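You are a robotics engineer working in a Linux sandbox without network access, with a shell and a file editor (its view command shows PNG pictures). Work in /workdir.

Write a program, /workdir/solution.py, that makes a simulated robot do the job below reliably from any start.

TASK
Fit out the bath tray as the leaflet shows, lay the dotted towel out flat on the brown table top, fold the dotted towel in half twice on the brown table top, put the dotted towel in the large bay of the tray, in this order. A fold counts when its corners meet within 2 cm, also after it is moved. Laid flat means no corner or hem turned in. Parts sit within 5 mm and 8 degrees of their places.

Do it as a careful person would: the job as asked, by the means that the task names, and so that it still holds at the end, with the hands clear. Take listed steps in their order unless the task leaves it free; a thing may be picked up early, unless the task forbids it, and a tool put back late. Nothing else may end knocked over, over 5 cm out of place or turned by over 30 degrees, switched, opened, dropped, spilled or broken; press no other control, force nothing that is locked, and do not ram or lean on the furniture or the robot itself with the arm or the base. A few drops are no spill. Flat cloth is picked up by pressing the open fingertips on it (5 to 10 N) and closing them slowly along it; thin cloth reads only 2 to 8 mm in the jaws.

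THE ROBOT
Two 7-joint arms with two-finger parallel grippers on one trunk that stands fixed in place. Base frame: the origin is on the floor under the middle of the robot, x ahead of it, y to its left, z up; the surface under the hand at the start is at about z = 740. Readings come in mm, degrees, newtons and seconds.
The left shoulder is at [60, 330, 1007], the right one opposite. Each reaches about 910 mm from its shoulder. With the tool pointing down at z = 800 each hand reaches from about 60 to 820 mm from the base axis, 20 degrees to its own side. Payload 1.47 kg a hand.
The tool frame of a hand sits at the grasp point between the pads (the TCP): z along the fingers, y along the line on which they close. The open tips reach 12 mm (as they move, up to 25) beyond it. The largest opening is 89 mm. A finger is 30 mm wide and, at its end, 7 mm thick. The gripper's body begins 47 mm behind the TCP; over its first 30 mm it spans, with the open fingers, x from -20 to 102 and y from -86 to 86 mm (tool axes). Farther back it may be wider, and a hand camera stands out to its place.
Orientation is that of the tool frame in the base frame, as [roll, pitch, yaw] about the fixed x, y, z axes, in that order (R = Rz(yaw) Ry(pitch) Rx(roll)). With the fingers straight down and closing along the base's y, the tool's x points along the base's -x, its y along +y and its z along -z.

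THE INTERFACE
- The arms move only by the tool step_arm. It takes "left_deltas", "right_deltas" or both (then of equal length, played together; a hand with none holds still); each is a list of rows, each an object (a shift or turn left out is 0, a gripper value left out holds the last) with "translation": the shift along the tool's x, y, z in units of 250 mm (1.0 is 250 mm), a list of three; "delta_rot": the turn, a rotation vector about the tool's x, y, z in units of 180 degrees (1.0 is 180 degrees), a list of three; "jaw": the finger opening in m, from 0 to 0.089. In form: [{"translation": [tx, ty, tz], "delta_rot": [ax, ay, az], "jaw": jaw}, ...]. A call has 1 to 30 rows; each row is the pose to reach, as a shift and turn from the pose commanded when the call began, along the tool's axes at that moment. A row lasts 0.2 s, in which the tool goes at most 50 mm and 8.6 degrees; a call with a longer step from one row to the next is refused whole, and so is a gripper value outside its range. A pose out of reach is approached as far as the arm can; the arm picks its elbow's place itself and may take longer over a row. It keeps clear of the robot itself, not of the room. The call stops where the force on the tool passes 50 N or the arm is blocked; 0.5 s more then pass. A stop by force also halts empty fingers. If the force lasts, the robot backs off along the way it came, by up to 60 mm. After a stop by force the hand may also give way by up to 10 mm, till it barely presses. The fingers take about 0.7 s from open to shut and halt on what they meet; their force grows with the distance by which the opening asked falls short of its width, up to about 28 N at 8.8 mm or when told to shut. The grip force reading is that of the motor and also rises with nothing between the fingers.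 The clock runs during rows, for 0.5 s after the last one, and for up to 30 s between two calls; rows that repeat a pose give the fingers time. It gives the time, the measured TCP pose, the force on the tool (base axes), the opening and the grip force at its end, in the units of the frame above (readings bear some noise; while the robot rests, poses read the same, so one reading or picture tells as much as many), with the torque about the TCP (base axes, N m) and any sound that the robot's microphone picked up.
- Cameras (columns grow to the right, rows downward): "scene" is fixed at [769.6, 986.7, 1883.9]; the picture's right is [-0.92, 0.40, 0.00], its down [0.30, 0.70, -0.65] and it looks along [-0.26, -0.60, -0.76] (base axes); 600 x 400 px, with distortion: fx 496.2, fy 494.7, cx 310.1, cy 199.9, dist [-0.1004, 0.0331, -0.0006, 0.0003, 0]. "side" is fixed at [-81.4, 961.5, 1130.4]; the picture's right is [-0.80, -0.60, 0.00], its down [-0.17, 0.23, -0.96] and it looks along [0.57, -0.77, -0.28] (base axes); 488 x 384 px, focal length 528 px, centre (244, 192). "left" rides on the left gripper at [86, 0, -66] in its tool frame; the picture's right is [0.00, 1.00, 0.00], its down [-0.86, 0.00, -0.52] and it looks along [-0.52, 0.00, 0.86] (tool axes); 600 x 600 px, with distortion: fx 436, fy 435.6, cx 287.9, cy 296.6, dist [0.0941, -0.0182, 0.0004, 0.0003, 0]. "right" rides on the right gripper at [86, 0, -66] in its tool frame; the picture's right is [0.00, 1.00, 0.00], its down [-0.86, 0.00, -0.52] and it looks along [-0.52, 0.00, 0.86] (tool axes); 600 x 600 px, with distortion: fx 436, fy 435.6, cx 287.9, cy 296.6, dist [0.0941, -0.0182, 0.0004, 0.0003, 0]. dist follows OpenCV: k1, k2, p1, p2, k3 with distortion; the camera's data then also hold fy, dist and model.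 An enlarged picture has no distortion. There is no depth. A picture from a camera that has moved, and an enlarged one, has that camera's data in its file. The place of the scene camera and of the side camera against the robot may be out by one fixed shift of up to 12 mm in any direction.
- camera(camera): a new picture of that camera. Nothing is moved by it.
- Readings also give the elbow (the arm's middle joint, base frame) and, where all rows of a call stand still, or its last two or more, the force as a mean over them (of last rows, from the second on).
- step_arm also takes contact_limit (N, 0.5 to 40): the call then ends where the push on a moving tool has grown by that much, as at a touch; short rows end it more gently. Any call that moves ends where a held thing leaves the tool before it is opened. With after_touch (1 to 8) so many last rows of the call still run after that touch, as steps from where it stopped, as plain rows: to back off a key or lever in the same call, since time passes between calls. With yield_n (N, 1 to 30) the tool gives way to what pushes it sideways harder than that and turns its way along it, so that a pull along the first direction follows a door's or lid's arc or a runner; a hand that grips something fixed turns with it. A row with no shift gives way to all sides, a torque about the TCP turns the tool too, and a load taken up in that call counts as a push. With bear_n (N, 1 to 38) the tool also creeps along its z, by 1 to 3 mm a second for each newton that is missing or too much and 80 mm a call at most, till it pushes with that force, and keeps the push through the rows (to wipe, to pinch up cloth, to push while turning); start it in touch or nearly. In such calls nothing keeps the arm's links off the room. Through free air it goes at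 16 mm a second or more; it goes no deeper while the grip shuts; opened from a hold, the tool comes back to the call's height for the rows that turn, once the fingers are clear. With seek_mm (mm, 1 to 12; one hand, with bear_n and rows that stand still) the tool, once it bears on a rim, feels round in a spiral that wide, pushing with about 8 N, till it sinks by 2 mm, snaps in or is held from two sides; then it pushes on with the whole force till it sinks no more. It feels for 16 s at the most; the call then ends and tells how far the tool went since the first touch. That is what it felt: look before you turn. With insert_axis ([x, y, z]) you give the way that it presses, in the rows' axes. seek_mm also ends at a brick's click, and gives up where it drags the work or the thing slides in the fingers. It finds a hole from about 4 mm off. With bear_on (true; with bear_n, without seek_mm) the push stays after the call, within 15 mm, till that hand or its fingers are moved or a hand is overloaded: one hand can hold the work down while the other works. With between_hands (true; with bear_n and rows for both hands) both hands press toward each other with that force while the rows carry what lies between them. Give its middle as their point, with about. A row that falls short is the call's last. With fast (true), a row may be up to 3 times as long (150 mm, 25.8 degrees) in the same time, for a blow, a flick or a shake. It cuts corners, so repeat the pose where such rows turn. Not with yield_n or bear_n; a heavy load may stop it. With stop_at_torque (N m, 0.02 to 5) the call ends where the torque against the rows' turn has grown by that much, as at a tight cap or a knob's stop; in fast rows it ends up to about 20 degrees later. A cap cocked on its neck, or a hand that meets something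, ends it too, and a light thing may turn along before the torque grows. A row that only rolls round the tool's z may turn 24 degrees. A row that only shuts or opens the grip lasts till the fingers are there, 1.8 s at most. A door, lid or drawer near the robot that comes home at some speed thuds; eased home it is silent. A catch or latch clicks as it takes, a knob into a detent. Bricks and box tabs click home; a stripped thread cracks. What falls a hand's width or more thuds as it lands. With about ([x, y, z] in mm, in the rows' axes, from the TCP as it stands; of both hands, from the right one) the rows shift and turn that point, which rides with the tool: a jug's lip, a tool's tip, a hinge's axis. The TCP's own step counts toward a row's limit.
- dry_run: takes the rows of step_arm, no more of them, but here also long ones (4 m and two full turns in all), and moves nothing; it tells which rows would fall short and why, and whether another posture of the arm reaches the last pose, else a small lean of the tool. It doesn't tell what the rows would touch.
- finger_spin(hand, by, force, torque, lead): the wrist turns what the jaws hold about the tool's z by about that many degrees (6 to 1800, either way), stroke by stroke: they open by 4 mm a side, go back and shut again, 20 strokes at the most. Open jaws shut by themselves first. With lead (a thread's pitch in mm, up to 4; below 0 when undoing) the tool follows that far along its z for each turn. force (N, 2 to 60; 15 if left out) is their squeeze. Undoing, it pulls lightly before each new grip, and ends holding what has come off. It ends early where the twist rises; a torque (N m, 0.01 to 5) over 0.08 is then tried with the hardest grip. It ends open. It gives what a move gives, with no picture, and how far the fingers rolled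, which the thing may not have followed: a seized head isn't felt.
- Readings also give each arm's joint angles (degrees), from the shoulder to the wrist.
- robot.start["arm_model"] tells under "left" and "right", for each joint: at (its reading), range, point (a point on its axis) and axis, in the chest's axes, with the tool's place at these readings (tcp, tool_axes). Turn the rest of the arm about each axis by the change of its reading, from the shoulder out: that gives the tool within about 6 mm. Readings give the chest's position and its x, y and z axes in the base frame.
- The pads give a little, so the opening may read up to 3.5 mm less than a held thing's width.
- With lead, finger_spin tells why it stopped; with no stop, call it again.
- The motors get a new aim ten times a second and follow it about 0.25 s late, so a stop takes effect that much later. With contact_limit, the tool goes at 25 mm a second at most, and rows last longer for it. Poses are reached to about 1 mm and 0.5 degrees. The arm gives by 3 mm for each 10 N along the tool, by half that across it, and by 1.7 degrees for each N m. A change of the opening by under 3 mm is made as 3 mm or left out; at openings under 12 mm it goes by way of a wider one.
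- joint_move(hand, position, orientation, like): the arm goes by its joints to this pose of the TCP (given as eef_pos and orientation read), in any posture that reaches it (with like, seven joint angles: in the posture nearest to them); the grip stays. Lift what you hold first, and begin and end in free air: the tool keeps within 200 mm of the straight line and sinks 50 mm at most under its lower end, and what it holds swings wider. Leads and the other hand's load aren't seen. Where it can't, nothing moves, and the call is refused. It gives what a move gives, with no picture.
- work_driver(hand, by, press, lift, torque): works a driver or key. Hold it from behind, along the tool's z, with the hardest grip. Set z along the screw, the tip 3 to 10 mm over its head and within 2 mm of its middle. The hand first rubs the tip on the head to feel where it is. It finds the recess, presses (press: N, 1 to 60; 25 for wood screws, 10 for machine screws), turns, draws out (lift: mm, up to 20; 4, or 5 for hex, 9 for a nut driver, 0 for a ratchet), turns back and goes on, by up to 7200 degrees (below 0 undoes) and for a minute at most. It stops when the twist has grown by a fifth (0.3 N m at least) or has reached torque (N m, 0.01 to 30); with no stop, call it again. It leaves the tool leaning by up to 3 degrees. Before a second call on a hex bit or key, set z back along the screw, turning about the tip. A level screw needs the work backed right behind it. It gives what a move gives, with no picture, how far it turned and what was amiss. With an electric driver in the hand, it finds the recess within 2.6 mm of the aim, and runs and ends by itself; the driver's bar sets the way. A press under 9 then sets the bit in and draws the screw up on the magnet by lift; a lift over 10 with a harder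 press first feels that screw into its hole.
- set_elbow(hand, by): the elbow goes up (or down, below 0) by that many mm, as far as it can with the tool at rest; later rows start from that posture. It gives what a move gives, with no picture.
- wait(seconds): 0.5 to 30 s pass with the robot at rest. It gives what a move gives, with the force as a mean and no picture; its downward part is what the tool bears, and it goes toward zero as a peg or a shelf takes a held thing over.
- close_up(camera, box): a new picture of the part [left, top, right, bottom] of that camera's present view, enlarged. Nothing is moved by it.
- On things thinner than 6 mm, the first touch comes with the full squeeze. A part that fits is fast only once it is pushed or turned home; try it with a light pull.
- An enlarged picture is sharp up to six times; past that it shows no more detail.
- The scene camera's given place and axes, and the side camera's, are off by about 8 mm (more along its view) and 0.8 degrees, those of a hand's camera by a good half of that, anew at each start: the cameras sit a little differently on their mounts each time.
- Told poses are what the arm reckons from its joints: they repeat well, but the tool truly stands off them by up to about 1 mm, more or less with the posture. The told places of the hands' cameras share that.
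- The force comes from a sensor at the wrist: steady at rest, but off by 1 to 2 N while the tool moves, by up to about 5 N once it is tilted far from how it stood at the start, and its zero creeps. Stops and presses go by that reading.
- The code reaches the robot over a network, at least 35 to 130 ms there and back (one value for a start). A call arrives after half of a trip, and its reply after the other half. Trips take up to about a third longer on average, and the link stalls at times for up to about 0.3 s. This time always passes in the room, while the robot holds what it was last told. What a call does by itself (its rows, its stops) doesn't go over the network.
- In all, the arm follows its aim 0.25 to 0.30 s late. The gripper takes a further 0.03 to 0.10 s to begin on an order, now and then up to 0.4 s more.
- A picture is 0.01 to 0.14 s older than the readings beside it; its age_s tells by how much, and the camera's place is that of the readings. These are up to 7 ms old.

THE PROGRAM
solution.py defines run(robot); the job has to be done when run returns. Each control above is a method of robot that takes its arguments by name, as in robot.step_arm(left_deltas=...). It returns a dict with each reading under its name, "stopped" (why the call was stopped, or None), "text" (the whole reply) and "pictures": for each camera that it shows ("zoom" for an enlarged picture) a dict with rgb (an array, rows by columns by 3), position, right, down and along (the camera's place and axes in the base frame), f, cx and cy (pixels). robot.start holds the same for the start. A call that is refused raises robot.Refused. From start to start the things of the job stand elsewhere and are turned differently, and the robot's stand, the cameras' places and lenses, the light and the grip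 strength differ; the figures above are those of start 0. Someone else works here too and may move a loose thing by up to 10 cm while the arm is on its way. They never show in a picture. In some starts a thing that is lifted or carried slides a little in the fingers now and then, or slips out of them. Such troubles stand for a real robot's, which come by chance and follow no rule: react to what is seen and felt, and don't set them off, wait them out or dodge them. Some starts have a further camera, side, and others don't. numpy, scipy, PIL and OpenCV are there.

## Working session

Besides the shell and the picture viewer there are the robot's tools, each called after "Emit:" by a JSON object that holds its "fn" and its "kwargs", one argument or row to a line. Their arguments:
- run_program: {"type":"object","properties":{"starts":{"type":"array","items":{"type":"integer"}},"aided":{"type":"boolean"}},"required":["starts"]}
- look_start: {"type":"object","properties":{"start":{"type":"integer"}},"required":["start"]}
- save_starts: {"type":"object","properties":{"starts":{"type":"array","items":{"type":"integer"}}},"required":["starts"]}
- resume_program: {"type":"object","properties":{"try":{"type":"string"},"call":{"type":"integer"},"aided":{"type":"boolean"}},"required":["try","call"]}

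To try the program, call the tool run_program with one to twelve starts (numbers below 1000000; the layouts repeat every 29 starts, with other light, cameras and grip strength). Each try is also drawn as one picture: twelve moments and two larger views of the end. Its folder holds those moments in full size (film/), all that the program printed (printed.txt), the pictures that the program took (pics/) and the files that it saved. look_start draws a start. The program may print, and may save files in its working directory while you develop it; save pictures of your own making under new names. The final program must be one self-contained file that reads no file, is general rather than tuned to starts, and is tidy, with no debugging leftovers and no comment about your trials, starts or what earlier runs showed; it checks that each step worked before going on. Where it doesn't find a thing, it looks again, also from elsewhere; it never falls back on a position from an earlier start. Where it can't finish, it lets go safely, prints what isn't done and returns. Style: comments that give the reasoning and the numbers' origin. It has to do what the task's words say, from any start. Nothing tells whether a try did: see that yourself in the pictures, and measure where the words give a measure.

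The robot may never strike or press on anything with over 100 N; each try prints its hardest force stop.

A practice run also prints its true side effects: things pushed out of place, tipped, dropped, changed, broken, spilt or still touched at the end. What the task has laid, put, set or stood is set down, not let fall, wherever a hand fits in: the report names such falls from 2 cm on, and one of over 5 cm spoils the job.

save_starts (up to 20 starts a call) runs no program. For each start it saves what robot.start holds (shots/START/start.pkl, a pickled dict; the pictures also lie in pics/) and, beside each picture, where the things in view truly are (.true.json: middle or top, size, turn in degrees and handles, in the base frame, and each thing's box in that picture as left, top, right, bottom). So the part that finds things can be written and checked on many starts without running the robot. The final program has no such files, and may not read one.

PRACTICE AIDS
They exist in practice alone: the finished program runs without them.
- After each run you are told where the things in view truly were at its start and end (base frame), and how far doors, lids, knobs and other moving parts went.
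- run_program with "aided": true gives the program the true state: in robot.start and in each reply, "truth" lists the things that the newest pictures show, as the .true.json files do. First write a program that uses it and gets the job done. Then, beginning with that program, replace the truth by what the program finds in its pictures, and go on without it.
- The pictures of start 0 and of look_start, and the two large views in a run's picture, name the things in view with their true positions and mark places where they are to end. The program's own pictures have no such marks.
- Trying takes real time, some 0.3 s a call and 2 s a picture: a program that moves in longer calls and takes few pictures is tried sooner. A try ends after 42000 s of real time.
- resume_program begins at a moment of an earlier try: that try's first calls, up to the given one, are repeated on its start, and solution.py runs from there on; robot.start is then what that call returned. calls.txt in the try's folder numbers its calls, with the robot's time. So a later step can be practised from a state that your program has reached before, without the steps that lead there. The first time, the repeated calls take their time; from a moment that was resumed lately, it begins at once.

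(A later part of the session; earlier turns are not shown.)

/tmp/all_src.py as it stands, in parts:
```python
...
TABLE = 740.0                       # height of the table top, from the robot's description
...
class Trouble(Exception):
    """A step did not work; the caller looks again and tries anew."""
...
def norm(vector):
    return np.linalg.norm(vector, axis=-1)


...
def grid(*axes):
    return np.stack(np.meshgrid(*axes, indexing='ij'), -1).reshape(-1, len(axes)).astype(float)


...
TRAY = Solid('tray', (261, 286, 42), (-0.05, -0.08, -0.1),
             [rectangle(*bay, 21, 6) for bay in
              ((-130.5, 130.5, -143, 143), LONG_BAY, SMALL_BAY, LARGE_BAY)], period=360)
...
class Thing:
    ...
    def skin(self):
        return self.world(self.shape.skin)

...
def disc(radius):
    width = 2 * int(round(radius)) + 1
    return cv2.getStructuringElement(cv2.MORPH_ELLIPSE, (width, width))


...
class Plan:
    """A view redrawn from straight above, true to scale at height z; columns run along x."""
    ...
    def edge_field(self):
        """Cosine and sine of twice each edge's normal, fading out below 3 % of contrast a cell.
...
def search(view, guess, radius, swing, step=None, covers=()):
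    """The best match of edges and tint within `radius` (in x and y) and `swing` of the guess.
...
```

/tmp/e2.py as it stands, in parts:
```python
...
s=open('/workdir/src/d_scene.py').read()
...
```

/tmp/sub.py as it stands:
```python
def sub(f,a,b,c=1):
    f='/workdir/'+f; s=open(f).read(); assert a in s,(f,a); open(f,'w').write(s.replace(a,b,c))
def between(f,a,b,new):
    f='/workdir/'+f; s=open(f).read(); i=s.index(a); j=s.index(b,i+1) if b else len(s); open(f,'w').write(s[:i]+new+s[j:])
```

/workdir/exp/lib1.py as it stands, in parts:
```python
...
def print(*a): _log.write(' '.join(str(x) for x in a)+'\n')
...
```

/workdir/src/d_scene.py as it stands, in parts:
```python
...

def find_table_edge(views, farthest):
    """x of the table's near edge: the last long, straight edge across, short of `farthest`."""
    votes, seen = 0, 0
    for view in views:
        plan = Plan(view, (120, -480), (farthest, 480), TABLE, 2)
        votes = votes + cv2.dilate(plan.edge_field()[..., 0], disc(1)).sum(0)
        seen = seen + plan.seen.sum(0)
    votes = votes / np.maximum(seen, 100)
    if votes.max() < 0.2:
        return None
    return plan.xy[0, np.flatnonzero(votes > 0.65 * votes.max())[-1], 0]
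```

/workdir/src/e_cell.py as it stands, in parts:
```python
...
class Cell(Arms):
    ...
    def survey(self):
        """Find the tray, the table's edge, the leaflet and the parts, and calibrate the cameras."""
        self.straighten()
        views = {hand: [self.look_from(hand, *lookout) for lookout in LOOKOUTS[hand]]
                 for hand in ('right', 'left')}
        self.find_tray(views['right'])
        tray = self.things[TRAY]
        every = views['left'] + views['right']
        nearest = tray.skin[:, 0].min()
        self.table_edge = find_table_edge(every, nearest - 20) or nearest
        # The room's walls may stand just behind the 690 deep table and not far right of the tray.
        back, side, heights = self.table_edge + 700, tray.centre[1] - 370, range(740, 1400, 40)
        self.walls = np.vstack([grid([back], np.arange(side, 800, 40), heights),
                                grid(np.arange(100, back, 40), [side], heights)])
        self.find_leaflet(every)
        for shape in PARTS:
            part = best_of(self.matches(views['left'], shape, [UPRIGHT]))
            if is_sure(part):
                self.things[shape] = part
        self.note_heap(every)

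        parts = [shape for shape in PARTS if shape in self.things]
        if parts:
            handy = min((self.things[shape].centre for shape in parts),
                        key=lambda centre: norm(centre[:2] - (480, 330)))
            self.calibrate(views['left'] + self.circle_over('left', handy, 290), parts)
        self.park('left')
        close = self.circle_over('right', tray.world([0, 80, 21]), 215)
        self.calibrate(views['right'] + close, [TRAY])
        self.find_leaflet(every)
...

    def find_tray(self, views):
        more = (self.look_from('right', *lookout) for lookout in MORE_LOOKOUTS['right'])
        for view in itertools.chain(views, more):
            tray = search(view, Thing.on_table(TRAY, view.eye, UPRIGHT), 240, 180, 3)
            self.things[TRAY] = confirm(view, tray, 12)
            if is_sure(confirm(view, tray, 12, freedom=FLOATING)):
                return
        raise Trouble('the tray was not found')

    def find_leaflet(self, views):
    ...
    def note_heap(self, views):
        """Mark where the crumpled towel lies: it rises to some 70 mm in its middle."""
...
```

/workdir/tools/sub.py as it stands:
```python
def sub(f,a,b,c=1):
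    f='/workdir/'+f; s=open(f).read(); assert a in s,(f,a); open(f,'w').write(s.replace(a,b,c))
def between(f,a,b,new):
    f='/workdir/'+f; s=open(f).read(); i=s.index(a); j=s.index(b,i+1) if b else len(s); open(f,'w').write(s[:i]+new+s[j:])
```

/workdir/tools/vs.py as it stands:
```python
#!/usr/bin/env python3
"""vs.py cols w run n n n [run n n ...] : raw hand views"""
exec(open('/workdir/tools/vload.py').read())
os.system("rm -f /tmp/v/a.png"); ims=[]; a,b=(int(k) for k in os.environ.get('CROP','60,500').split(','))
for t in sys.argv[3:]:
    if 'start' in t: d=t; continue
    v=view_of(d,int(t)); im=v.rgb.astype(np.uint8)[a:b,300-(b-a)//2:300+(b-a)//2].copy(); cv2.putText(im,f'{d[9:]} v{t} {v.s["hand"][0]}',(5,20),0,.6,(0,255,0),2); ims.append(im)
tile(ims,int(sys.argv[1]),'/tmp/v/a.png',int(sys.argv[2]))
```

```bash
cd /workdir && python3 - <<'EOF'
exec(open('tools/sub.py').read())
between('src/d_scene.py','def find_table_edge',None,'''def find_table_edge(views, tray):
    """x of the table's near edge: the last long, straight edge across in front of the tray."""
    nearest = tray.skin[:, 0].min()
    votes, seen = 0, 0
    for view in views:
        plan = Plan(view, (nearest - 130, -480), (nearest - 20, 480), TABLE, 2)
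        votes = votes + cv2.dilate(plan.edge_field()[..., 0], disc(1)).sum(0)
        seen = seen + plan.seen.sum(0)
    votes = votes / np.maximum(seen, 100)
    if votes.max() < 0.2:
        raise Trouble("the table's edge was not found")
    return plan.xy[0, np.flatnonzero(votes > 0.65 * votes.max())[-1], 0] + 1
''')
sub('src/e_cell.py','''        nearest = tray.skin[:, 0].min()
        self.table_edge = find_table_edge(every, nearest - 20) or nearest
        # The room's walls may stand just behind the 690 deep table and not far right of the tray.
        back, side, heights = self.table_edge + 700, tray.centre[1] - 370, range(740, 1400, 40)
        self.walls = np.vstack([grid([back], np.arange(side, 800, 40), heights),
                                grid(np.arange(100, back, 40), [side], heights)])
        self.find_leaflet(every)
''','''        self.note_room(every)
''')
sub('src/e_cell.py','''                self.things[shape] = part
        self.note_heap(every)

''','''                self.things[shape] = part

''')
sub('src/e_cell.py','''        self.find_leaflet(every)
        self.note_heap(every)
''','''        self.note_room(every)
''')
sub('src/e_cell.py','''    def find_tray(self, views):''','''    def note_room(self, views):
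        """The room's walls may stand just behind the 690 deep table and close right of the tray."""
        tray = self.things[TRAY]
        self.table_edge = find_table_edge(views, tray)
        back, side, heights = self.table_edge + 700, tray.centre[1] - 370, range(740, 1400, 40)
        self.walls = np.vstack([grid([back], np.arange(side, 800, 40), heights),
                                grid(np.arange(100, back, 40), [side], heights)])
        self.find_leaflet(views)
        self.note_heap(views)

    def find_tray(self, views):''')
EOF
cat tools/dg.sh; grep -v '^\[[0-9]* [0-9]*s [0-9]*r\]   \. step' runs/036_start174/log.txt | sed -n '/surveyed/,/FITTED/p' | cut -c1-210 | head -70
```

```text
#!/bin/sh
# dg.sh RUN [extra regex]
sed -n '/ROOM/,$p' /workdir/runs/$1/log.txt | grep -E "PEEK (laid|ironed)|TOP|Trying|> (slide|iron|fold |stow)|STRETCH|Not done|passed its limit|blocked${2:+|$2}" | sed 's/tips.*//; s/ s1.00 f1.0//g; s/frame .* sides/sides/; s/ [0-9]*s [0-9]*r\]/]/; s/<<run_path.*//; s/ open [0-9.]* top/ top/; s/ {.turn.*//; s/ {.yaw.*} sides/ sides/; s/\],\[/|/g; s/> iron .*>}/> iron/; s/> slide.*/> slide/; s/> fold .*/> fold/; s/PEEK //; s/view/v/' | cut -c1-150
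[29 61s 186r] surveyed {left:[5.2,0.9,0.8,0.3,0.0,-0.2],right:[-1.2,-3.0,3.2,-0.0,-0.0,0.3]} edge 292.0 leaflet [[650.4,-274.3],[683.6,148.3]] 
      <tray [474.5,-249.5,761.0] y-0.1 t0.0 s-1.00> true[475.0,-250.0,761.0] y0.0 t0 
      <soap [502.8,422.6,753.0] y-88.7 t0.0 s-1.00> true[503.0,422.0,753.0] y92.0 t0 
      <soap dish [529.2,280.6,765.0] y-45.5 t0.0 s-1.00> true[529.0,281.0,765.0] y135.0 t0 
      <green bottle [437.3,496.9,785.0] y0.0 t0.0 s-1.00> true[437.0,496.0,785.0] y159.0 t0 
      <orange bottle [571.8,503.4,785.0] y0.0 t0.0 s-1.00> true[572.0,503.0,785.0] y-8.0 t0 
      <white bottle [422.3,605.3,785.0] y0.0 t0.0 s-1.00> true[422.0,605.0,785.0] y161.0 t0 
      <bottle stand [386.9,312.3,765.0] y29.8 t0.0 s-1.00> true[387.0,312.0,765.0] y210.0 t0
[29 61s 192r] > pick left <bottle stand [386.9,312.3,765.0] y29.8 t0.0 s-1.00> [386.9,312.3,781.3,209.8,0.0,-0.0]
[32 82s 205r]   look left view12
[32 82s 206r]   recheck True <bottle stand [387.4,312.3,765.0] y29.9 t0.0 s0.77> true[387.0,312.0,765.0] y210.0 t0
[36 87s 210r]   look left view13
[36 87s 211r]   recheck True <bottle stand [387.1,311.9,765.0] y29.7 t0.0 s0.85> true[387.0,312.0,765.0] y210.0 t0
[38 90s 214r]   . load off [0.1,0.1,-0.1] tilt 0
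[38 90s 214r] > set_down left <bottle stand [547.0,-15.0,765.0] y0.0 t0.0 s-1.00>
[39 95s 220r]   . load off [-0.4,0.0,-0.4] tilt 0
[40 97s 223r]   . load off [-0.4,-0.3,-0.1] tilt 0
[40 97s 223r]   lowered to 1.9
[41 98s 223r]   . load off [0.3,-0.4,-2.0] tilt 0
[42 100s 224r] > pick right <bottle stand [547.0,-15.0,765.0] y0.0 t0.0 s-1.00> [547.0,-15.0,789.3,-180.0,0.0,0.0]
[45 108s 231r]   look right view14
[45 108s 231r]   recheck True <bottle stand [546.1,-14.1,765.0] y0.0 t0.0 s0.74> true[547.0,-14.0,765.0] y180.0 t0
[49 113s 236r]   look right view15
[49 113s 237r]   recheck False <bottle stand [546.1,-14.1,765.0] y0.0 t0.0 s0.74> true[475.0,-17.0,765.0] y179.0 t0
[51 117s 240r]   . load off [-71.6,1.2,0.4] tilt 0
[51 117s 240r] > insert <bottle stand [521.8,-141.6,771.0] y-0.1 t0.0 s-1.00> tray
[52 119s 243r]   . load off [-71.6,0.7,-0.3] tilt 0
[53 119s 244r]   look right view16
[53 119s 244r]   confirm view16 <bottle stand [509.1,-207.6,837.2] y-4.4 t1.3 s0.02> shift [-2.5,-1.1,0.9] true[440.0,-207.0,837.0] y180.0 t0
[53 119s 245r]   confirm view16 <bottle stand [514.6,-208.9,832.9] y-5.0 t1.4 s0.03> shift [3.0,-2.3,0.6] true[440.0,-207.0,837.0] y180.0 t0
[53 119s 245r]   confirm view16 <bottle stand [510.5,-209.6,829.0] y-3.3 t0.8 s0.02> shift [-1.1,-3.0,0.7] true[440.0,-207.0,837.0] y180.0 t0
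[53 119s 245r]   confirm view16 <bottle stand [513.3,-207.3,824.1] y-4.8 t0.2 s0.03> shift [1.7,-0.8,-0.2] true[440.0,-207.0,837.0] y180.0 t0
[53 119s 246r]   confirm view16 <bottle stand [511.1,-208.6,820.6] y-2.9 t0.2 s0.06> shift [-0.5,-2.1,0.3] true[440.0,-207.0,837.0] y180.0 t0
[53 119s 247r]   confirm view16 <tray [474.7,-249.4,761.0] y-0.1 t0.0 s1.28> shift [0.2,0.1,-0.0] true[475.0,-250.0,761.0] y0.0 t0
[54 121s 249r]   . load off [-71.7,1.0,0.1] tilt 0
[55 126s 254r]   . load off [-71.4,0.4,-0.5] tilt 0
[55 126s 254r]   lowered to -0.5
[56 126s 255r]   . load off [-70.3,1.4,9.5] tilt 0
[59 129s 258r]   look right view17
[59 129s 259r]   confirm view17 <tray [474.6,-249.7,761.0] y-0.1 t0.0 s1.30> shift [0.1,-0.2,0.0] true[475.0,-250.0,761.0] y0.0 t0
[59 129s 259r]   recheck True <tray [474.5,-249.5,761.0] y-0.1 t0.0 s-1.00> true[475.0,-250.0,761.0] y0.0 t0
[59 129s 259r]   confirm view17 <bottle stand [531.8,-144.7,771.0] y-1.1 t0.0 s0.48> shift [9.9,-3.2,0.0] true[451.0,-143.0,771.0] y180.0 t0
[61 132s 262r]   look right view18
[61 132s 263r]   confirm view18 <tray [474.3,-249.2,761.0] y-0.1 t0.0 s1.24> shift [-0.2,0.3,0.0] true[475.0,-250.0,761.0] y0.0 t0
[61 132s 263r]   recheck True <tray [474.5,-249.5,761.0] y-0.1 t0.0 s-1.00> true[475.0,-250.0,761.0] y0.0 t0
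[61 132s 263r]   confirm view18 <bottle stand [527.4,-143.0,771.0] y-1.0 t0.0 s0.34> shift [5.6,-1.4,-0.0] true[451.0,-143.0,771.0] y180.0 t0
[61 132s 264r] NOT SEATED <bottle stand [521.8,-141.6,771.0] y-0.1 t0.0 s-1.00> true[451.0,-143.0,771.0] y180.0 t0
[63 136s 266r]   look right view19
[63 136s 267r]   confirm view19 <tray [474.4,-249.4,761.0] y-0.1 t0.0 s1.02> shift [-0.1,0.1,0.0] true[475.0,-250.0,761.0] y0.0 t0
[63 136s 267r]   recheck True <tray [474.5,-249.5,761.0] y-0.1 t0.0 s-1.00> true[475.0,-250.0,761.0] y0.0 t0
[63 136s 267r]   confirm view19 <bottle stand [531.8,-144.8,771.0] y-0.8 t0.0 s0.49> shift [9.9,-3.2,0.0] true[451.0,-143.0,771.0] y180.0 t0
[65 139s 271r]   look right view20
[65 139s 271r]   confirm view20 <tray [474.2,-249.2,761.0] y-0.0 t0.0 s1.25> shift [-0.3,0.3,0.0] true[475.0,-250.0,761.0] y0.0 t0
[65 139s 271r]   recheck True <tray [474.5,-249.5,761.0] y-0.1 t0.0 s-1.00> true[475.0,-250.0,761.0] y0.0 t0
[65 139s 271r]   confirm view20 <bottle stand [527.3,-143.0,771.0] y-1.1 t0.0 s0.34> shift [5.4,-1.4,0.0] true[451.0,-143.0,771.0] y180.0 t0
[65 139s 272r] NOT SEATED <bottle stand [521.8,-141.6,771.0] y-0.1 t0.0 s-1.00> true[451.0,-143.0,771.0] y180.0 t0
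[65 139s 272r] > examine bottle stand [521.8,-141.6,771.0]
[67 146s 278r]   look right view21
[69 149s 280r]   look right view22
[71 152s 282r]   look right view23
[71 152s 283r]   confirm view21 <bottle stand [449.4,-141.8,765.0] y-0.4 t0.0 s0.48> shift [-0.2,0.4,0.0] true[451.0,-143.0,771.0] y180.0 t0
[71 152s 283r]   confirm view22 <bottle stand [450.9,-145.6,765.0] y0.0 t0.0 s0.38> shift [1.3,-3.4,0.0] true[451.0,-143.0,771.0] y180.0 t0
[71 152s 283r]   confirm view23 <bottle stand [445.5,-142.2,765.0] y-0.2 t0.0 s0.44> shift [-4.1,-0.0,0.0] true[451.0,-143.0,771.0] y180.0 t0
[71 152s 284r]   confirm view21 <bottle stand [450.6,-141.7,771.0] y0.3 t0.0 s0.60> shift [0.0,0.5,0.0] true[451.0,-143.0,771.0] y180.0 t0
[71 152s 284r]   confirm view22 <bottle stand [452.1,-142.0,771.0] y-0.1 t0.0 s0.47> shift [1.5,0.2,-0.0] true[451.0,-143.0,771.0] y180.0 t0
[71 152s 284r]   confirm view23 <bottle stand [450.4,-141.9,771.0] y-0.2 t0.0 s0.44> shift [-0.2,0.4,-0.0] true[451.0,-143.0,771.0] y180.0 t0
[71 152s 287r]   confirm view21 <bottle stand [449.2,-145.8,765.0] y0.9 t180.0 s0.47> shift [-0.5,-0.5,0.0] true[451.0,-143.0,771.0] y180.0 t0
[71 152s 287r]   confirm view22 <bottle stand [451.9,-142.9,765.0] y3.3 t180.0 s0.01> shift [2.2,2.4,0.0] true[451.0,-143.0,771.0] y180.0 t0
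[71 152s 287r]   confirm view23 <bottle stand [453.4,-143.8,765.0] y0.5 t180.0 s0.43> shift [3.7,1.5,-0.0] true[451.0,-143.0,771.0] y180.0 t0
[71 152s 287r]   confirm view21 <bottle stand [450.6,-145.2,771.0] y0.8 t180.0 s0.48> shift [0.0,-0.0,0.0] true[451.0,-143.0,771.0] y180.0 t0
```

```bash
cd /workdir && cat > /tmp/t_low.py <<'EOF'
import re,glob,collections,numpy as np
st=collections.defaultdict(list)
for d in sorted(glob.glob('runs/03[256]_start*')):
    L=open(d+'/log.txt').read().split('\n'); k=None
    for i,l in enumerate(L):
        if '> pick' in l: k=0; hand=l.split()[5]; continue
        if re.search('> (set_down|insert|recover)',l): k=None
        if k is not None and (m:=re.search(r'recheck (\w+) <(.*?) \[(.*?)\].* s(\S+)> true\[(.*?)\]',l)):
            k+=1; p=np.array(eval(m[3])); t=np.array(eval(m[5]))
            if k==1: p0=p; t0=t
            if k==2:
                mv=np.linalg.norm(t-t0)
                st[m[2]].append((m[1]=='True',float(m[4]),mv))
                if m[1]=='False' or mv>3 or np.linalg.norm(p-p0)>6: print(d[5:],L[i-1].split()[-1],hand,m[2],m[1],m[4],'true move',(t-t0),'seen move',(p-p0).round())
for k,v in st.items():
    v=np.array(v); print(k,len(v),'false',(v[:,0]==0).sum(),'min score',v[v[:,0]>0,1].min())
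EOF
python3 /tmp/t_low.py
```

```text
032_start116 view34 right white bottle False 1.14 true move [0. 0. 0.] seen move [0. 0. 0.]
032_start118 view14 right bottle stand True 0.67 true move [67. -6.  0.] seen move [67. -6.  0.]
032_start118 view30 left white bottle False 0.67 true move [0. 0. 0.] seen move [0. 0. 0.]
032_start119 view24 left white bottle False 1.13 true move [0. 0. 0.] seen move [0. 0. 0.]
032_start119 view30 left orange bottle False 0.98 true move [0. 0. 0.] seen move [0. 0. 0.]
032_start121 view22 left white bottle False 0.89 true move [0. 0. 0.] seen move [0. 0. 0.]
032_start121 view29 right white bottle False 0.73 true move [0. 0. 0.] seen move [0. 0. 0.]
032_start121 view33 left orange bottle False 0.90 true move [0. 0. 0.] seen move [0. 0. 0.]
032_start121 view35 right orange bottle False 0.91 true move [0. 0. 0.] seen move [0. 0. 0.]
032_start121 view48 right soap False 0.93 true move [0. 0. 0.] seen move [0. 0. 0.]
032_start122 view16 left green bottle False 0.89 true move [0. 0. 0.] seen move [0. 0. 0.]
032_start122 view53 left orange bottle False 0.91 true move [0. 0. 0.] seen move [0. 0. 0.]
032_start122 view55 right orange bottle False 0.74 true move [0. 0. 0.] seen move [0. 0. 0.]
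032_start122 view66 left soap False 1.18 true move [95.  9.  0.] seen move [0. 0. 0.]
032_start124 view16 right bottle stand True 0.37 true move [0. 0. 0.] seen move [-6.  4.  0.]
032_start124 view19 right bottle stand True 0.37 true move [0. 0. 0.] seen move [-6.  4.  0.]
032_start124 view25 right bottle stand True 0.37 true move [0. 0. 0.] seen move [-7.  3.  0.]
032_start125 view18 left bottle stand False 0.32 true move [0. 0. 0.] seen move [0. 0. 0.]
032_start129 view24 left white bottle False 0.98 true move [0. 0. 0.] seen move [0. 0. 0.]
032_start129 view26 right white bottle False 0.65 true move [0. 0. 0.] seen move [0. 0. 0.]
032_start129 view30 left orange bottle False 0.95 true move [0. 0. 0.] seen move [0. 0. 0.]
032_start129 view32 right orange bottle False 0.85 true move [0. 0. 0.] seen move [0. 0. 0.]
035_start145 view55 left soap dish False 1.13 true move [-34.  42.   0.] seen move [0. 0. 0.]
035_start148 view13 left bottle stand True 0.52 true move [ 11. -69.   0.] seen move [ 12. -69.   0.]
035_start148 view30 left white bottle False 0.32 true move [0. 0. 0.] seen move [0. 0. 0.]
035_start158 view27 right green bottle True 0.67 true move [0. 0. 0.] seen move [ -7. -12.   0.]
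035_start161 view35 right soap dish True 0.91 true move [ 76. -22.   0.] seen move [ 76. -23.   0.]
036_start174 view15 right bottle stand False 0.74 true move [-72.  -3.   0.] seen move [0. 0. 0.]
036_start184 view19 left green bottle False 0.83 true move [0. 0. 0.] seen move [0. 0. 0.]
036_start184 view196 left soap dish True 0.93 true move [ 48. -30.   0.] seen move [ 48. -30.   0.]
036_start198 view25 left white bottle False 0.68 true move [0. 0. 0.] seen move [0. 0. 0.]
bottle stand 69 false 2 min score 0.36
green bottle 68 false 2 min score 0.53
white bottle 59 false 9 min score 0.3
orange bottle 69 false 7 min score 0.28
soap dish 75 false 1 min score 0.76
soap 67 false 2 min score 0.35
```

```bash
cd /workdir && sed -n '/surveyed/,/FITTED/p' runs/036_start184/log.txt | grep -E "Trying|SEATED|> (pick|insert|set_down|plan_tip|recover|examine)|stopped|examined|load off .*tilt [1-9]" | cut -c1-170 | head -70
```

```text
[28 58s 186r] > pick left <bottle stand [406.1,431.7,765.0] y8.9 t0.0 s-1.00> [406.1,431.7,781.3,188.9,0.0,-0.0]
[37 84s 205r] > set_down left <bottle stand [465.0,-180.0,765.0] y0.0 t0.0 s-1.00>
[41 95s 218r] > pick right <bottle stand [465.0,-180.0,765.0] y0.0 t0.0 s-1.00> [465.0,-180.0,789.3,-180.0,0.0,0.0]
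[50 110s 232r] > insert <bottle stand [472.5,-293.0,771.0] y-0.3 t0.0 s-1.00> tray
[53 116s 243r]   . load off [0.5,-0.9,-0.7] tilt 1
[54 121s 248r]   . load off [0.5,-0.8,0.2] tilt 1
[58 125s 254r] SEATED <bottle stand [472.5,-293.0,771.0] y-0.3 t0.0 s-1.00> true[473.0,-292.0,771.0] y180.0 t0
[58 125s 254r] > pick left <green bottle [614.8,225.9,785.0] y0.0 t0.0 s-1.00> [614.8,225.9,806.6,165.0,0.0,0.0]
[67 140s 267r] > set_down left <green bottle [465.0,-180.0,785.0] y0.0 t0.0 s-1.00>
[71 150s 276r] > pick right <green bottle [465.0,-180.0,785.0] y0.0 t0.0 s-1.00> [465.0,-180.0,806.6,-165.0,0.0,0.0]
[81 167s 294r] > insert <green bottle [424.1,-292.8,791.0] y-15.3 t0.0 s-1.00> bottle stand
[89 180s 310r] SEATED <green bottle [424.1,-292.8,791.0] y-0.3 t0.0 s-1.00> true[424.0,-293.0,791.0] y115.0 t0
[89 180s 310r] > pick right <white bottle [367.9,169.7,785.0] y0.0 t0.0 s-1.00> [367.9,169.7,806.6,-120.0,0.0,0.0]
[97 192s 321r] > insert <white bottle [472.5,-293.0,791.0] y-60.3 t0.0 s-1.00> bottle stand
[105 210s 344r] SEATED <white bottle [472.5,-293.0,791.0] y-0.3 t0.0 s-1.00> true[473.0,-291.0,791.0] y135.0 t0
[105 210s 344r] > pick right <orange bottle [357.1,284.0,785.0] y0.0 t0.0 s-1.00> [357.1,284.0,806.6,-120.0,0.0,0.0]
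[113 224s 357r] > insert <orange bottle [520.9,-293.3,791.0] y-60.3 t0.0 s-1.00> bottle stand
[114 230s 365r]   . load off [7.0,-114.2,97.1] tilt 63
[114 230s 365r]   . stopped: stopped in row 27 (right hand): the held thing left the tool; the commanded pose is now th
[114 230s 365r] Trying again: the move was stopped: stopped in row 27 (right hand): the held thing left the tool; the commanded pose is now the measured one.
[114 230s 365r] > recover
[115 231s 365r]   . load off [6.9,-114.6,96.9] tilt 63
[117 232s 367r] > examine orange bottle [512.0,-330.1,892.2]
[123 243s 383r]   examined orange bottle None true[521.0,-216.0,773.0] y266.0 t63
[136 265s 408r] > examine orange bottle [522.9,-243.3,785.0]
[143 284s 425r]   examined orange bottle None true[521.0,-216.0,773.0] y266.0 t63
[155 307s 445r] > examine orange bottle [520.6,-192.1,785.0]
[162 323s 461r]   examined orange bottle None true[521.0,-216.0,773.0] y266.0 t63
[162 323s 461r] Trying again: the orange bottle was not found.
[162 323s 461r] > recover
[178 349s 486r] > examine orange bottle [512.8,-214.5,756.0]
[186 370s 507r]   examined orange bottle None true[521.0,-216.0,773.0] y266.0 t63
[199 393s 529r] > examine orange bottle [520.7,-190.0,785.0]
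[206 409s 545r]   examined orange bottle None true[521.0,-216.0,773.0] y266.0 t63
[206 409s 545r] Trying again: the orange bottle was not found.
[206 409s 545r] > recover
[221 430s 570r] > examine orange bottle [523.1,-243.0,785.0]
[229 450s 589r]   examined orange bottle None true[521.0,-216.0,773.0] y266.0 t63
[242 472s 609r] > examine orange bottle [520.5,-190.6,785.0]
[249 487s 624r]   examined orange bottle None true[521.0,-216.0,773.0] y266.0 t63
[249 487s 624r] Trying again: the orange bottle was not found.
[249 487s 624r] > recover
[264 510s 649r] > examine orange bottle [525.3,-246.3,785.0]
[271 527s 668r]   examined orange bottle None true[521.0,-216.0,773.0] y266.0 t63
[283 550s 689r] > examine orange bottle [520.7,-192.2,785.0]
[290 566s 706r]   examined orange bottle None true[521.0,-216.0,773.0] y266.0 t63
[290 566s 706r] Trying again: the orange bottle was not found.
[290 566s 706r] > recover
[305 591s 728r] > examine orange bottle [522.3,-242.7,785.0]
[312 610s 743r]   examined orange bottle None true[521.0,-216.0,773.0] y266.0 t63
[324 631s 759r] > examine orange bottle [520.5,-191.7,785.0]
[331 647s 772r]   examined orange bottle None true[521.0,-216.0,773.0] y266.0 t63
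[331 647s 772r] Trying again: the orange bottle was not found.
[331 647s 772r] > recover
[346 670s 792r] > examine orange bottle [513.0,-214.7,756.0]
[353 688s 806r]   examined orange bottle None true[521.0,-216.0,773.0] y266.0 t63
[365 711s 823r] > examine orange bottle [520.8,-191.5,785.0]
[372 727s 836r]   examined orange bottle None true[521.0,-216.0,773.0] y266.0 t63
[372 727s 836r] Trying again: the orange bottle was not found.
[372 727s 836r] > recover
[387 749s 857r] > examine orange bottle [522.8,-245.0,785.0]
[394 766s 871r]   examined orange bottle None true[521.0,-216.0,773.0] y266.0 t63
[406 788s 888r] > examine orange bottle [520.7,-188.9,785.0]
[413 804s 900r]   examined orange bottle None true[521.0,-216.0,773.0] y266.0 t63
[413 804s 900r] Trying again: the orange bottle was not found.
[413 804s 900r] > recover
[428 828s 921r] > examine orange bottle [523.1,-242.8,785.0]
[435 846s 935r]   examined orange bottle None true[521.0,-216.0,773.0] y266.0 t63
[447 870s 953r] > examine orange bottle [520.6,-191.7,785.0]
[454 886s 966r]   examined orange bottle None true[521.0,-216.0,773.0] y266.0 t63
```

```bash
cd /workdir && cat > /tmp/t_slip.py <<'EOF'
import re,glob,collections,numpy as np
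for d in sorted(glob.glob('runs/03[256]_start*')+glob.glob('runs/027_start*')):
    L=open(d+'/log.txt').read().split('\n'); last=''; n=0
    for i,l in enumerate(L):
        if re.search('> (pick|set_down|insert)',l): last=re.sub(r'\[.*?\]','',l).split('y')[0][:40]+' '+(re.search(r'<(.*?) \[',l) or [0,''])[1]; li=i
        if 'FITTED' in l: break
        if 'left the tool' in l and 'stopped:' in l and 'Trying' not in l:
            step=[x for x in L[li:i] if '. step' in x]
            off=[x for x in L[i-2:i] if 'load off' in x]
            print(d[5:],l.split()[0],last,'| step',len(step),re.search(r'row \d+',l)[0],re.search(r'[lr]\d+ \[.*?\]',step[-1])[0] if step else '',off[-1].split('off')[1] if off else '')
EOF
python3 /tmp/t_slip.py; grep -n -A8 "> examine orange" runs/036_start184/log.txt | grep look | head -4
```

```text
027_start100 [35  > set_down left <bottle stand   bottle stand | step 1 row 6 l16 [612.6,289.4,896.7,129.2,-0.3,0.2]  [-18.6,-59.4,115.7] tilt 0
027_start115 [63  > set_down left <green bottle   green bottle | step 1 row 5 l19 [615.0,341.4,921.0,207.7,-0.0,0.2]  [40.5,-37.7,114.0] tilt 0
027_start115 [170  > set_down left <soap dish   soap dish | step 1 row 4 l17 [654.0,182.0,896.6,106.6,-0.1,-0.0]  [-8.8,-8.2,115.2] tilt 0
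027_start115 [227  > insert <soap   soap | step 1 row 1 r8 [474.5,-61.7,795.8,-180.0,-0.3,-0.1]  [-0.1,-0.8,26.4] tilt 0
027_start89 [91  > set_down left <white bottle   white bottle | step 1 row 4 l4 [315.3,225.1,829.9,164.8,-0.3,0.2]  [98.9,-53.7,22.6] tilt 1
027_start92 [195  > insert <soap   soap | step 1 row 14 r17 [441.7,-273.7,902.5,-180.0,-0.1,0.3]  [4.9,-82.9,133.8] tilt 0
027_start96 [62  > insert <green bottle   green bottle | step 1 row 10 r13 [540.7,-162.1,892.0,-154.5,0.0,0.2]  [20.5,-88.5,86.1] tilt 0
032_start116 [206  > set_down left <soap   soap | step 1 row 11 l18 [549.2,175.1,884.6,143.9,-0.2,0.2]  [-49.7,-48.5,115.6] tilt 0
032_start119 [229  > set_down left <soap   soap | step 1 row 7 l8 [494.0,200.2,794.3,183.9,-0.1,-0.1]  [73.3,-75.1,24.1] tilt 0
032_start119 [250  > set_down left <soap   soap | step 2 row 1 l11 [462.4,165.2,793.4,179.9,0.3,-0.0]  [-0.7,0.2,24.0] tilt 0
032_start125 [36  > set_down left <bottle stand   bottle stand | step 1 row 5 l15 [676.6,278.0,896.8,236.0,0.0,0.4]  [54.2,-138.5,116.4] tilt 180
032_start129 [139  > insert <orange bottle   orange bottle | step 1 row 15 r18 [638.3,-338.6,939.0,-173.8,-0.2,0.1]  [-15.0,-75.4,132.0] tilt 2
032_start129 [192  > insert <soap dish   soap dish | step 1 row 8 r18 [498.4,-56.1,907.4,-180.2,0.4,-0.0]  [31.0,30.8,112.9] tilt 88
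032_start132 [174  > pick left <soap   soap | step 7 row 1 l1 [685.6,493.5,793.8,233.6,0.1,0.0]  [0.8,0.8,24.0] tilt 0
032_start132 [175  > set_down left <soap   soap | step 1 row 1 l9 [679.2,484.9,793.8,232.1,0.2,0.1]  [11.5,0.5,24.0] tilt 0
032_start132 [194  > pick left <soap   soap | step 6 row 1 l1 [687.2,493.6,792.9,233.5,-0.1,0.2]  [-0.0,1.1,24.6] tilt 0
035_start147 [214  > set_down left <soap   soap | step 1 row 5 l8 [356.7,347.5,790.8,163.1,0.1,-0.1]  [8.1,-121.0,21.9] tilt 0
035_start158 [83  > insert <green bottle   green bottle | step 1 row 4 r15 [525.7,63.5,892.5,-139.4,-0.1,-0.3]  [33.9,-46.3,85.4] tilt 0
035_start167 [173  > pick right <soap   soap | step 7 row 1 r1 [495.2,14.8,790.5,-180.0,0.0,0.2]  [1.9,-0.1,21.5] tilt 0
036_start184 [114  > insert <orange bottle   orange bottle | step 1 row 27 r28 [511.9,-329.9,892.2,-180.4,0.3,-0.1]  [7.0,-114.2,97.1] tilt 63
036_start184 [530  > insert <soap dish   soap dish | step 1 row 6 r15 [373.0,2.5,881.6,-180.5,0.1,-0.0]  [-35.8,27.8,89.1] tilt 90
036_start190 [101  > set_down left <orange bottle   orange bottle | step 1 row 4 l7 [453.2,366.5,828.8,195.2,0.0,-0.0]  [61.4,-47.1,51.3] tilt 90
036_start200 [37  > insert <bottle stand   bottle stand | step 1 row 6 r16 [432.2,92.9,882.1,-199.8,-0.1,0.0]  [-44.1,-67.0,91.8] tilt 0
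036_start200 [179  > insert <soap dish   soap dish | step 1 row 4 r14 [398.6,113.2,861.9,-180.2,0.1,0.5]  [4.2,-134.0,72.1] tilt 90
036_start204 [165  > set_down left <orange bottle   orange bottle | step 1 row 8 l8 [433.1,226.1,829.3,164.9,0.1,-0.1]  [43.9,-18.0,23.1] tilt 0
036_start204 [232  > pick right <soap dish   soap dish | step 7 row 1 r1 [434.6,225.1,814.2,-179.6,0.1,0.0]  [0.8,-21.9,24.5] tilt 0
036_start204 [233  > pick right <soap dish   soap dish | step 8 row 1 r1 [434.8,225.3,814.6,-179.6,0.1,0.1]  [0.6,-21.6,24.9] tilt 0
036_start220 [37  > insert <bottle stand   bottle stand | step 1 row 12 r14 [597.9,-247.0,882.2,-181.2,-0.2,0.2]  [-22.7,-101.1,92.7] tilt 0
253-[119 237s 371r]   look right view31
255-[121 240s 374r]   look right view32
257-[123 243s 377r]   look right view33
288-[139 278s 417r]   look right view40
```

```bash
cd /workdir && CROP=0,600 python3 tools/vs.py 3 500 036_start184 31 32 33; sed -n '/surveyed/,/FITTED/p' runs/036_start184/log.txt | grep -E "Trying|SEATED|> (pick|insert|set_down|plan_tip)|stopped|examined" | grep -v orange | cut -c1-170 | sed -n '14,60p'; sed -n '/^\[22[3-9] /,/^\[245 /p' runs/036_start204/log.txt | cut -c1-170 | head -50
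```

```text
[114 230s 365r]   . stopped: stopped in row 27 (right hand): the held thing left the tool; the commanded pose is now th
[114 230s 365r] Trying again: the move was stopped: stopped in row 27 (right hand): the held thing left the tool; the commanded pose is now the measured one.
[495 967s 1033r] > pick left <soap dish [748.2,184.1,765.0] y71.7 t0.0 s-1.00> [746.0,184.8,781.1,251.7,7.6,-2.5]
[502 982s 1044r] Trying again: the soap dish has moved between the fingers.
[507 990s 1050r] > pick left <soap dish [795.7,154.0,765.0] y63.5 t0.0 s0.93> [791.7,156.0,780.7,243.5,14.3,-7.1]
[516 1007s 1062r] > set_down left <soap dish [390.0,150.0,765.0] y0.0 t0.0 s-1.00>
[520 1017s 1072r] > pick right <soap dish [390.0,150.0,765.0] y0.0 t0.0 s-1.00> [390.0,150.0,789.3,-180.0,0.0,0.0]
[529 1033s 1084r] > insert <soap dish [347.0,-292.4,771.0] y-0.3 t0.0 s-1.00> tray
[530 1034s 1087r]   . stopped: stopped in row 6 (right hand): the held thing left the tool; the commanded pose is now the
[530 1034s 1087r] Trying again: the move was stopped: stopped in row 6 (right hand): the held thing left the tool; the commanded pose is now the measured one.
[541 1053s 1152r]   examined soap dish <soap dish [341.0,-26.6,772.0] y44.5 t90.0 s0.83> true[338.0,-25.0,768.0] y161.0 t90
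[541 1053s 1152r] > plan_tipping <soap dish [341.0,-26.6,772.0] y44.5 t90.0 s0.83>
[541 1053s 1152r] > pick left <soap dish [341.0,-26.6,772.0] y44.5 t90.0 s0.83> [374.8,6.6,796.8,44.5,-39.2,-38.5]
[549 1096s 1186r] > set_down left <soap dish [390.0,150.0,783.5] y40.9 t90.0 s-1.00>
[551 1104s 1198r]   . stopped: stopped in row 9 (left hand): the force on the tool changed by as much as was asked; the c
[553 1106s 1199r] > plan_tipping <soap dish [390.0,150.0,783.5] y40.9 t90.0 s-1.00>
[553 1106s 1200r] > pick right <soap dish [390.0,150.0,783.5] y40.9 t90.0 s-1.00> [408.5,131.2,828.4,-45.5,-31.5,32.1]
[563 1124s 1214r] > set_down right <soap dish [390.0,150.0,765.0] y134.5 t0.0 s-1.00>
[565 1131s 1223r]   . stopped: stopped in row 10 (right hand): the force on the tool changed by as much as was asked; the
[567 1134s 1225r] > pick right <soap dish [390.0,150.0,765.0] y134.5 t0.0 s-1.00> [390.0,150.0,789.3,-45.5,-0.0,-0.0]
[575 1144s 1234r] > insert <soap dish [347.0,-292.4,771.0] y-0.3 t0.0 s-1.00> tray
[579 1153s 1245r]   . stopped: stopped in row 9 (right hand): the force on the tool changed by as much as was asked; the 
[584 1178s 1287r] SEATED <soap dish [347.0,-292.4,771.0] y-0.3 t0.0 s-1.00> true[349.0,-293.0,771.0] y0.0 t0
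[584 1178s 1288r] > pick left <soap [534.8,187.7,753.0] y82.0 t0.0 s-1.00> [534.8,187.7,769.1,262.0,0.0,-0.0]
[593 1195s 1302r] > set_down left <soap [480.0,135.0,753.0] y0.0 t0.0 s-1.00>
[595 1201s 1307r]   . stopped: stopped in row 10 (left hand): the force on the tool changed by as much as was asked; the 
[597 1204s 1309r] > pick right <soap [480.0,135.0,753.0] y0.0 t0.0 s-1.00> [480.0,135.0,769.1,-180.0,0.0,0.0]
[606 1218s 1321r] > insert <soap [347.0,-292.4,801.0] y-0.3 t0.0 s-1.00> soap dish
[614 1231s 1334r] SEATED <soap [347.0,-292.4,801.0] y-0.3 t0.0 s-1.00> true[350.0,-294.0,801.0] y0.0 t0
[223 437s 561r]   . step_ l4 [433.7,225.4,874.9,180.2,0.0,-0.1] F[-0.4,-0.3,-0.1] w67.2 g0 q[0,-8,15,142,3,46,14]
[223 437s 562r] > pick right <soap dish [434.0,225.0,765.0] y0.0 t0.0 s-1.00> [434.0,225.0,789.3,-180.0,0.0,0.0]
[224 440s 563r]   . step_ l9 [381.6,591.9,1018.8,235.0,-0.0,-0.2] F[-0.8,-0.1,0.4] w88.8 g0 q[-26,-12,-12,121,-2,71,18]
[225 443s 566r]   . step_ r16 [436.2,224.5,874.8,-180.4,-0.1,0.0] F[0.6,-0.6,0.0] w88.8 g0 q[32,54,43,64,-35,75,72]
[226 443s 566r]   look right view54
[226 443s 568r]   recheck True <soap dish [433.7,224.9,765.0] y0.4 t0.0 s1.11> true[435.0,225.0,765.0] y180.0 t0
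[227 445s 569r]   . step_ r1 [434.3,224.6,875.3,-180.2,-0.1,0.1] F[-0.2,-0.4,-0.2] w81.9 g0 q[32,53,43,64,-35,75,72]
[228 446s 569r]   . step_ r1 [433.4,225.1,829.7,-179.6,0.3,-0.2] F[0.1,0.0,-0.3] w81.9 g0 q[31,56,44,68,-38,70,73]
[229 448s 571r]   . step_ r9 [434.3,224.8,789.3,-179.6,-0.0,0.2] F[0.0,-0.2,-0.1] w81.9 g0 q[31,59,42,69,-39,65,74]
[230 448s 572r]   look right view55
[230 448s 573r]   recheck True <soap dish [435.8,224.8,765.0] y0.6 t0.0 s1.25> true[435.0,225.0,765.0] y180.0 t0
[231 450s 574r]   . step_ r1 [434.0,225.0,789.7,-179.6,-0.0,0.2] F[0.2,0.1,-0.2] w51.5 g28 q[31,59,42,69,-39,66,74]
[232 452s 575r]   . step_ r1 [434.6,225.1,814.2,-179.6,0.1,0.0] F[-0.1,-0.5,0.2] w0.0 g16 q[31,57,42,68,-38,68,73]
[232 452s 575r]   . load off [0.8,-21.9,24.5] tilt 0
[232 452s 575r]   . stopped: stopped in row 1 (right hand): the held thing left the tool; the commanded pose is now the
[232 452s 575r] Trying again: the move was stopped: stopped in row 1 (right hand): the held thing left the tool; the commanded pose is now the measured one.
[232 452s 575r] > recover
[233 452s 576r]   . step_ r1 [434.8,225.3,814.6,-179.6,0.1,0.1] F[0.0,-0.3,-0.3] w0.0 g15 q[31,57,42,68,-38,68,73]
[233 452s 576r]   . load off [0.6,-21.6,24.9] tilt 0
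[233 452s 576r]   . stopped: stopped in row 1 (right hand): the held thing left the tool; the commanded pose is now the
[234 453s 577r]   . step_ r1 [435.0,225.6,814.7,-179.6,0.1,0.1] F[0.0,-0.2,-0.2] w14.1 g0 q[31,57,42,68,-38,68,73]
[235 454s 577r]   . step_ r2 [434.7,225.2,875.6,-179.6,0.1,0.1] F[-0.4,-0.3,0.0] w14.1 g0 q[32,53,43,64,-35,74,71]
[236 457s 579r]   . step_ r12 [596.5,-240.6,977.3,-194.9,-0.2,0.1] F[-0.5,0.1,0.1] w88.3 g0 q[-31,20,48,97,-15,70,35]
[237 457s 580r]   look right view56
[237 457s 582r]   confirm view56 <tray [526.8,-298.0,761.0] y0.3 t0.0 s1.19> shift [2.2,1.3,-0.0] true[520.0,-299.0,761.0] y0.0 t0
[237 457s 582r]   recheck True <tray [524.7,-299.3,761.0] y0.0 t0.0 s-1.00> true[520.0,-299.0,761.0] y0.0 t0
[237 457s 582r] > examine soap dish [434.8,225.3,814.6]
[238 460s 583r]   . step_ r7 [379.1,-439.0,1019.8,-223.3,0.1,0.1] F[0.1,-0.2,-0.2] w88.3 g0 q[-50,-31,25,134,13,75,12]
[239 461s 584r]   . joint r0 [378.9,-439.7,1019.9,-223.2,0.0,0.0] F[-0.1,-0.7,-0.4] w88.3 g0 q[-41,-29,18,134,9,74,16]
[240 468s 588r]   . step_ l28 [367.8,194.8,959.2,24.5,0.1,0.4] F[-0.7,-0.4,-0.1] w88.8 g0 q[33,-26,-8,143,-4,63,-128]
[241 468s 589r]   look left view57
[242 470s 591r]   . step_ l10 [440.4,152.1,959.1,94.5,-0.2,-0.0] F[-0.2,-0.3,0.6] w88.8 g0 q[25,-9,0,128,0,61,-60]
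[243 470s 592r]   look left view58
[244 473s 594r]   . step_ l11 [508.7,218.4,960.8,174.5,0.1,-0.4] F[-0.4,-0.6,-0.1] w88.8 g0 q[16,-1,-2,119,0,62,8]
[245 473s 595r]   look left view59
```

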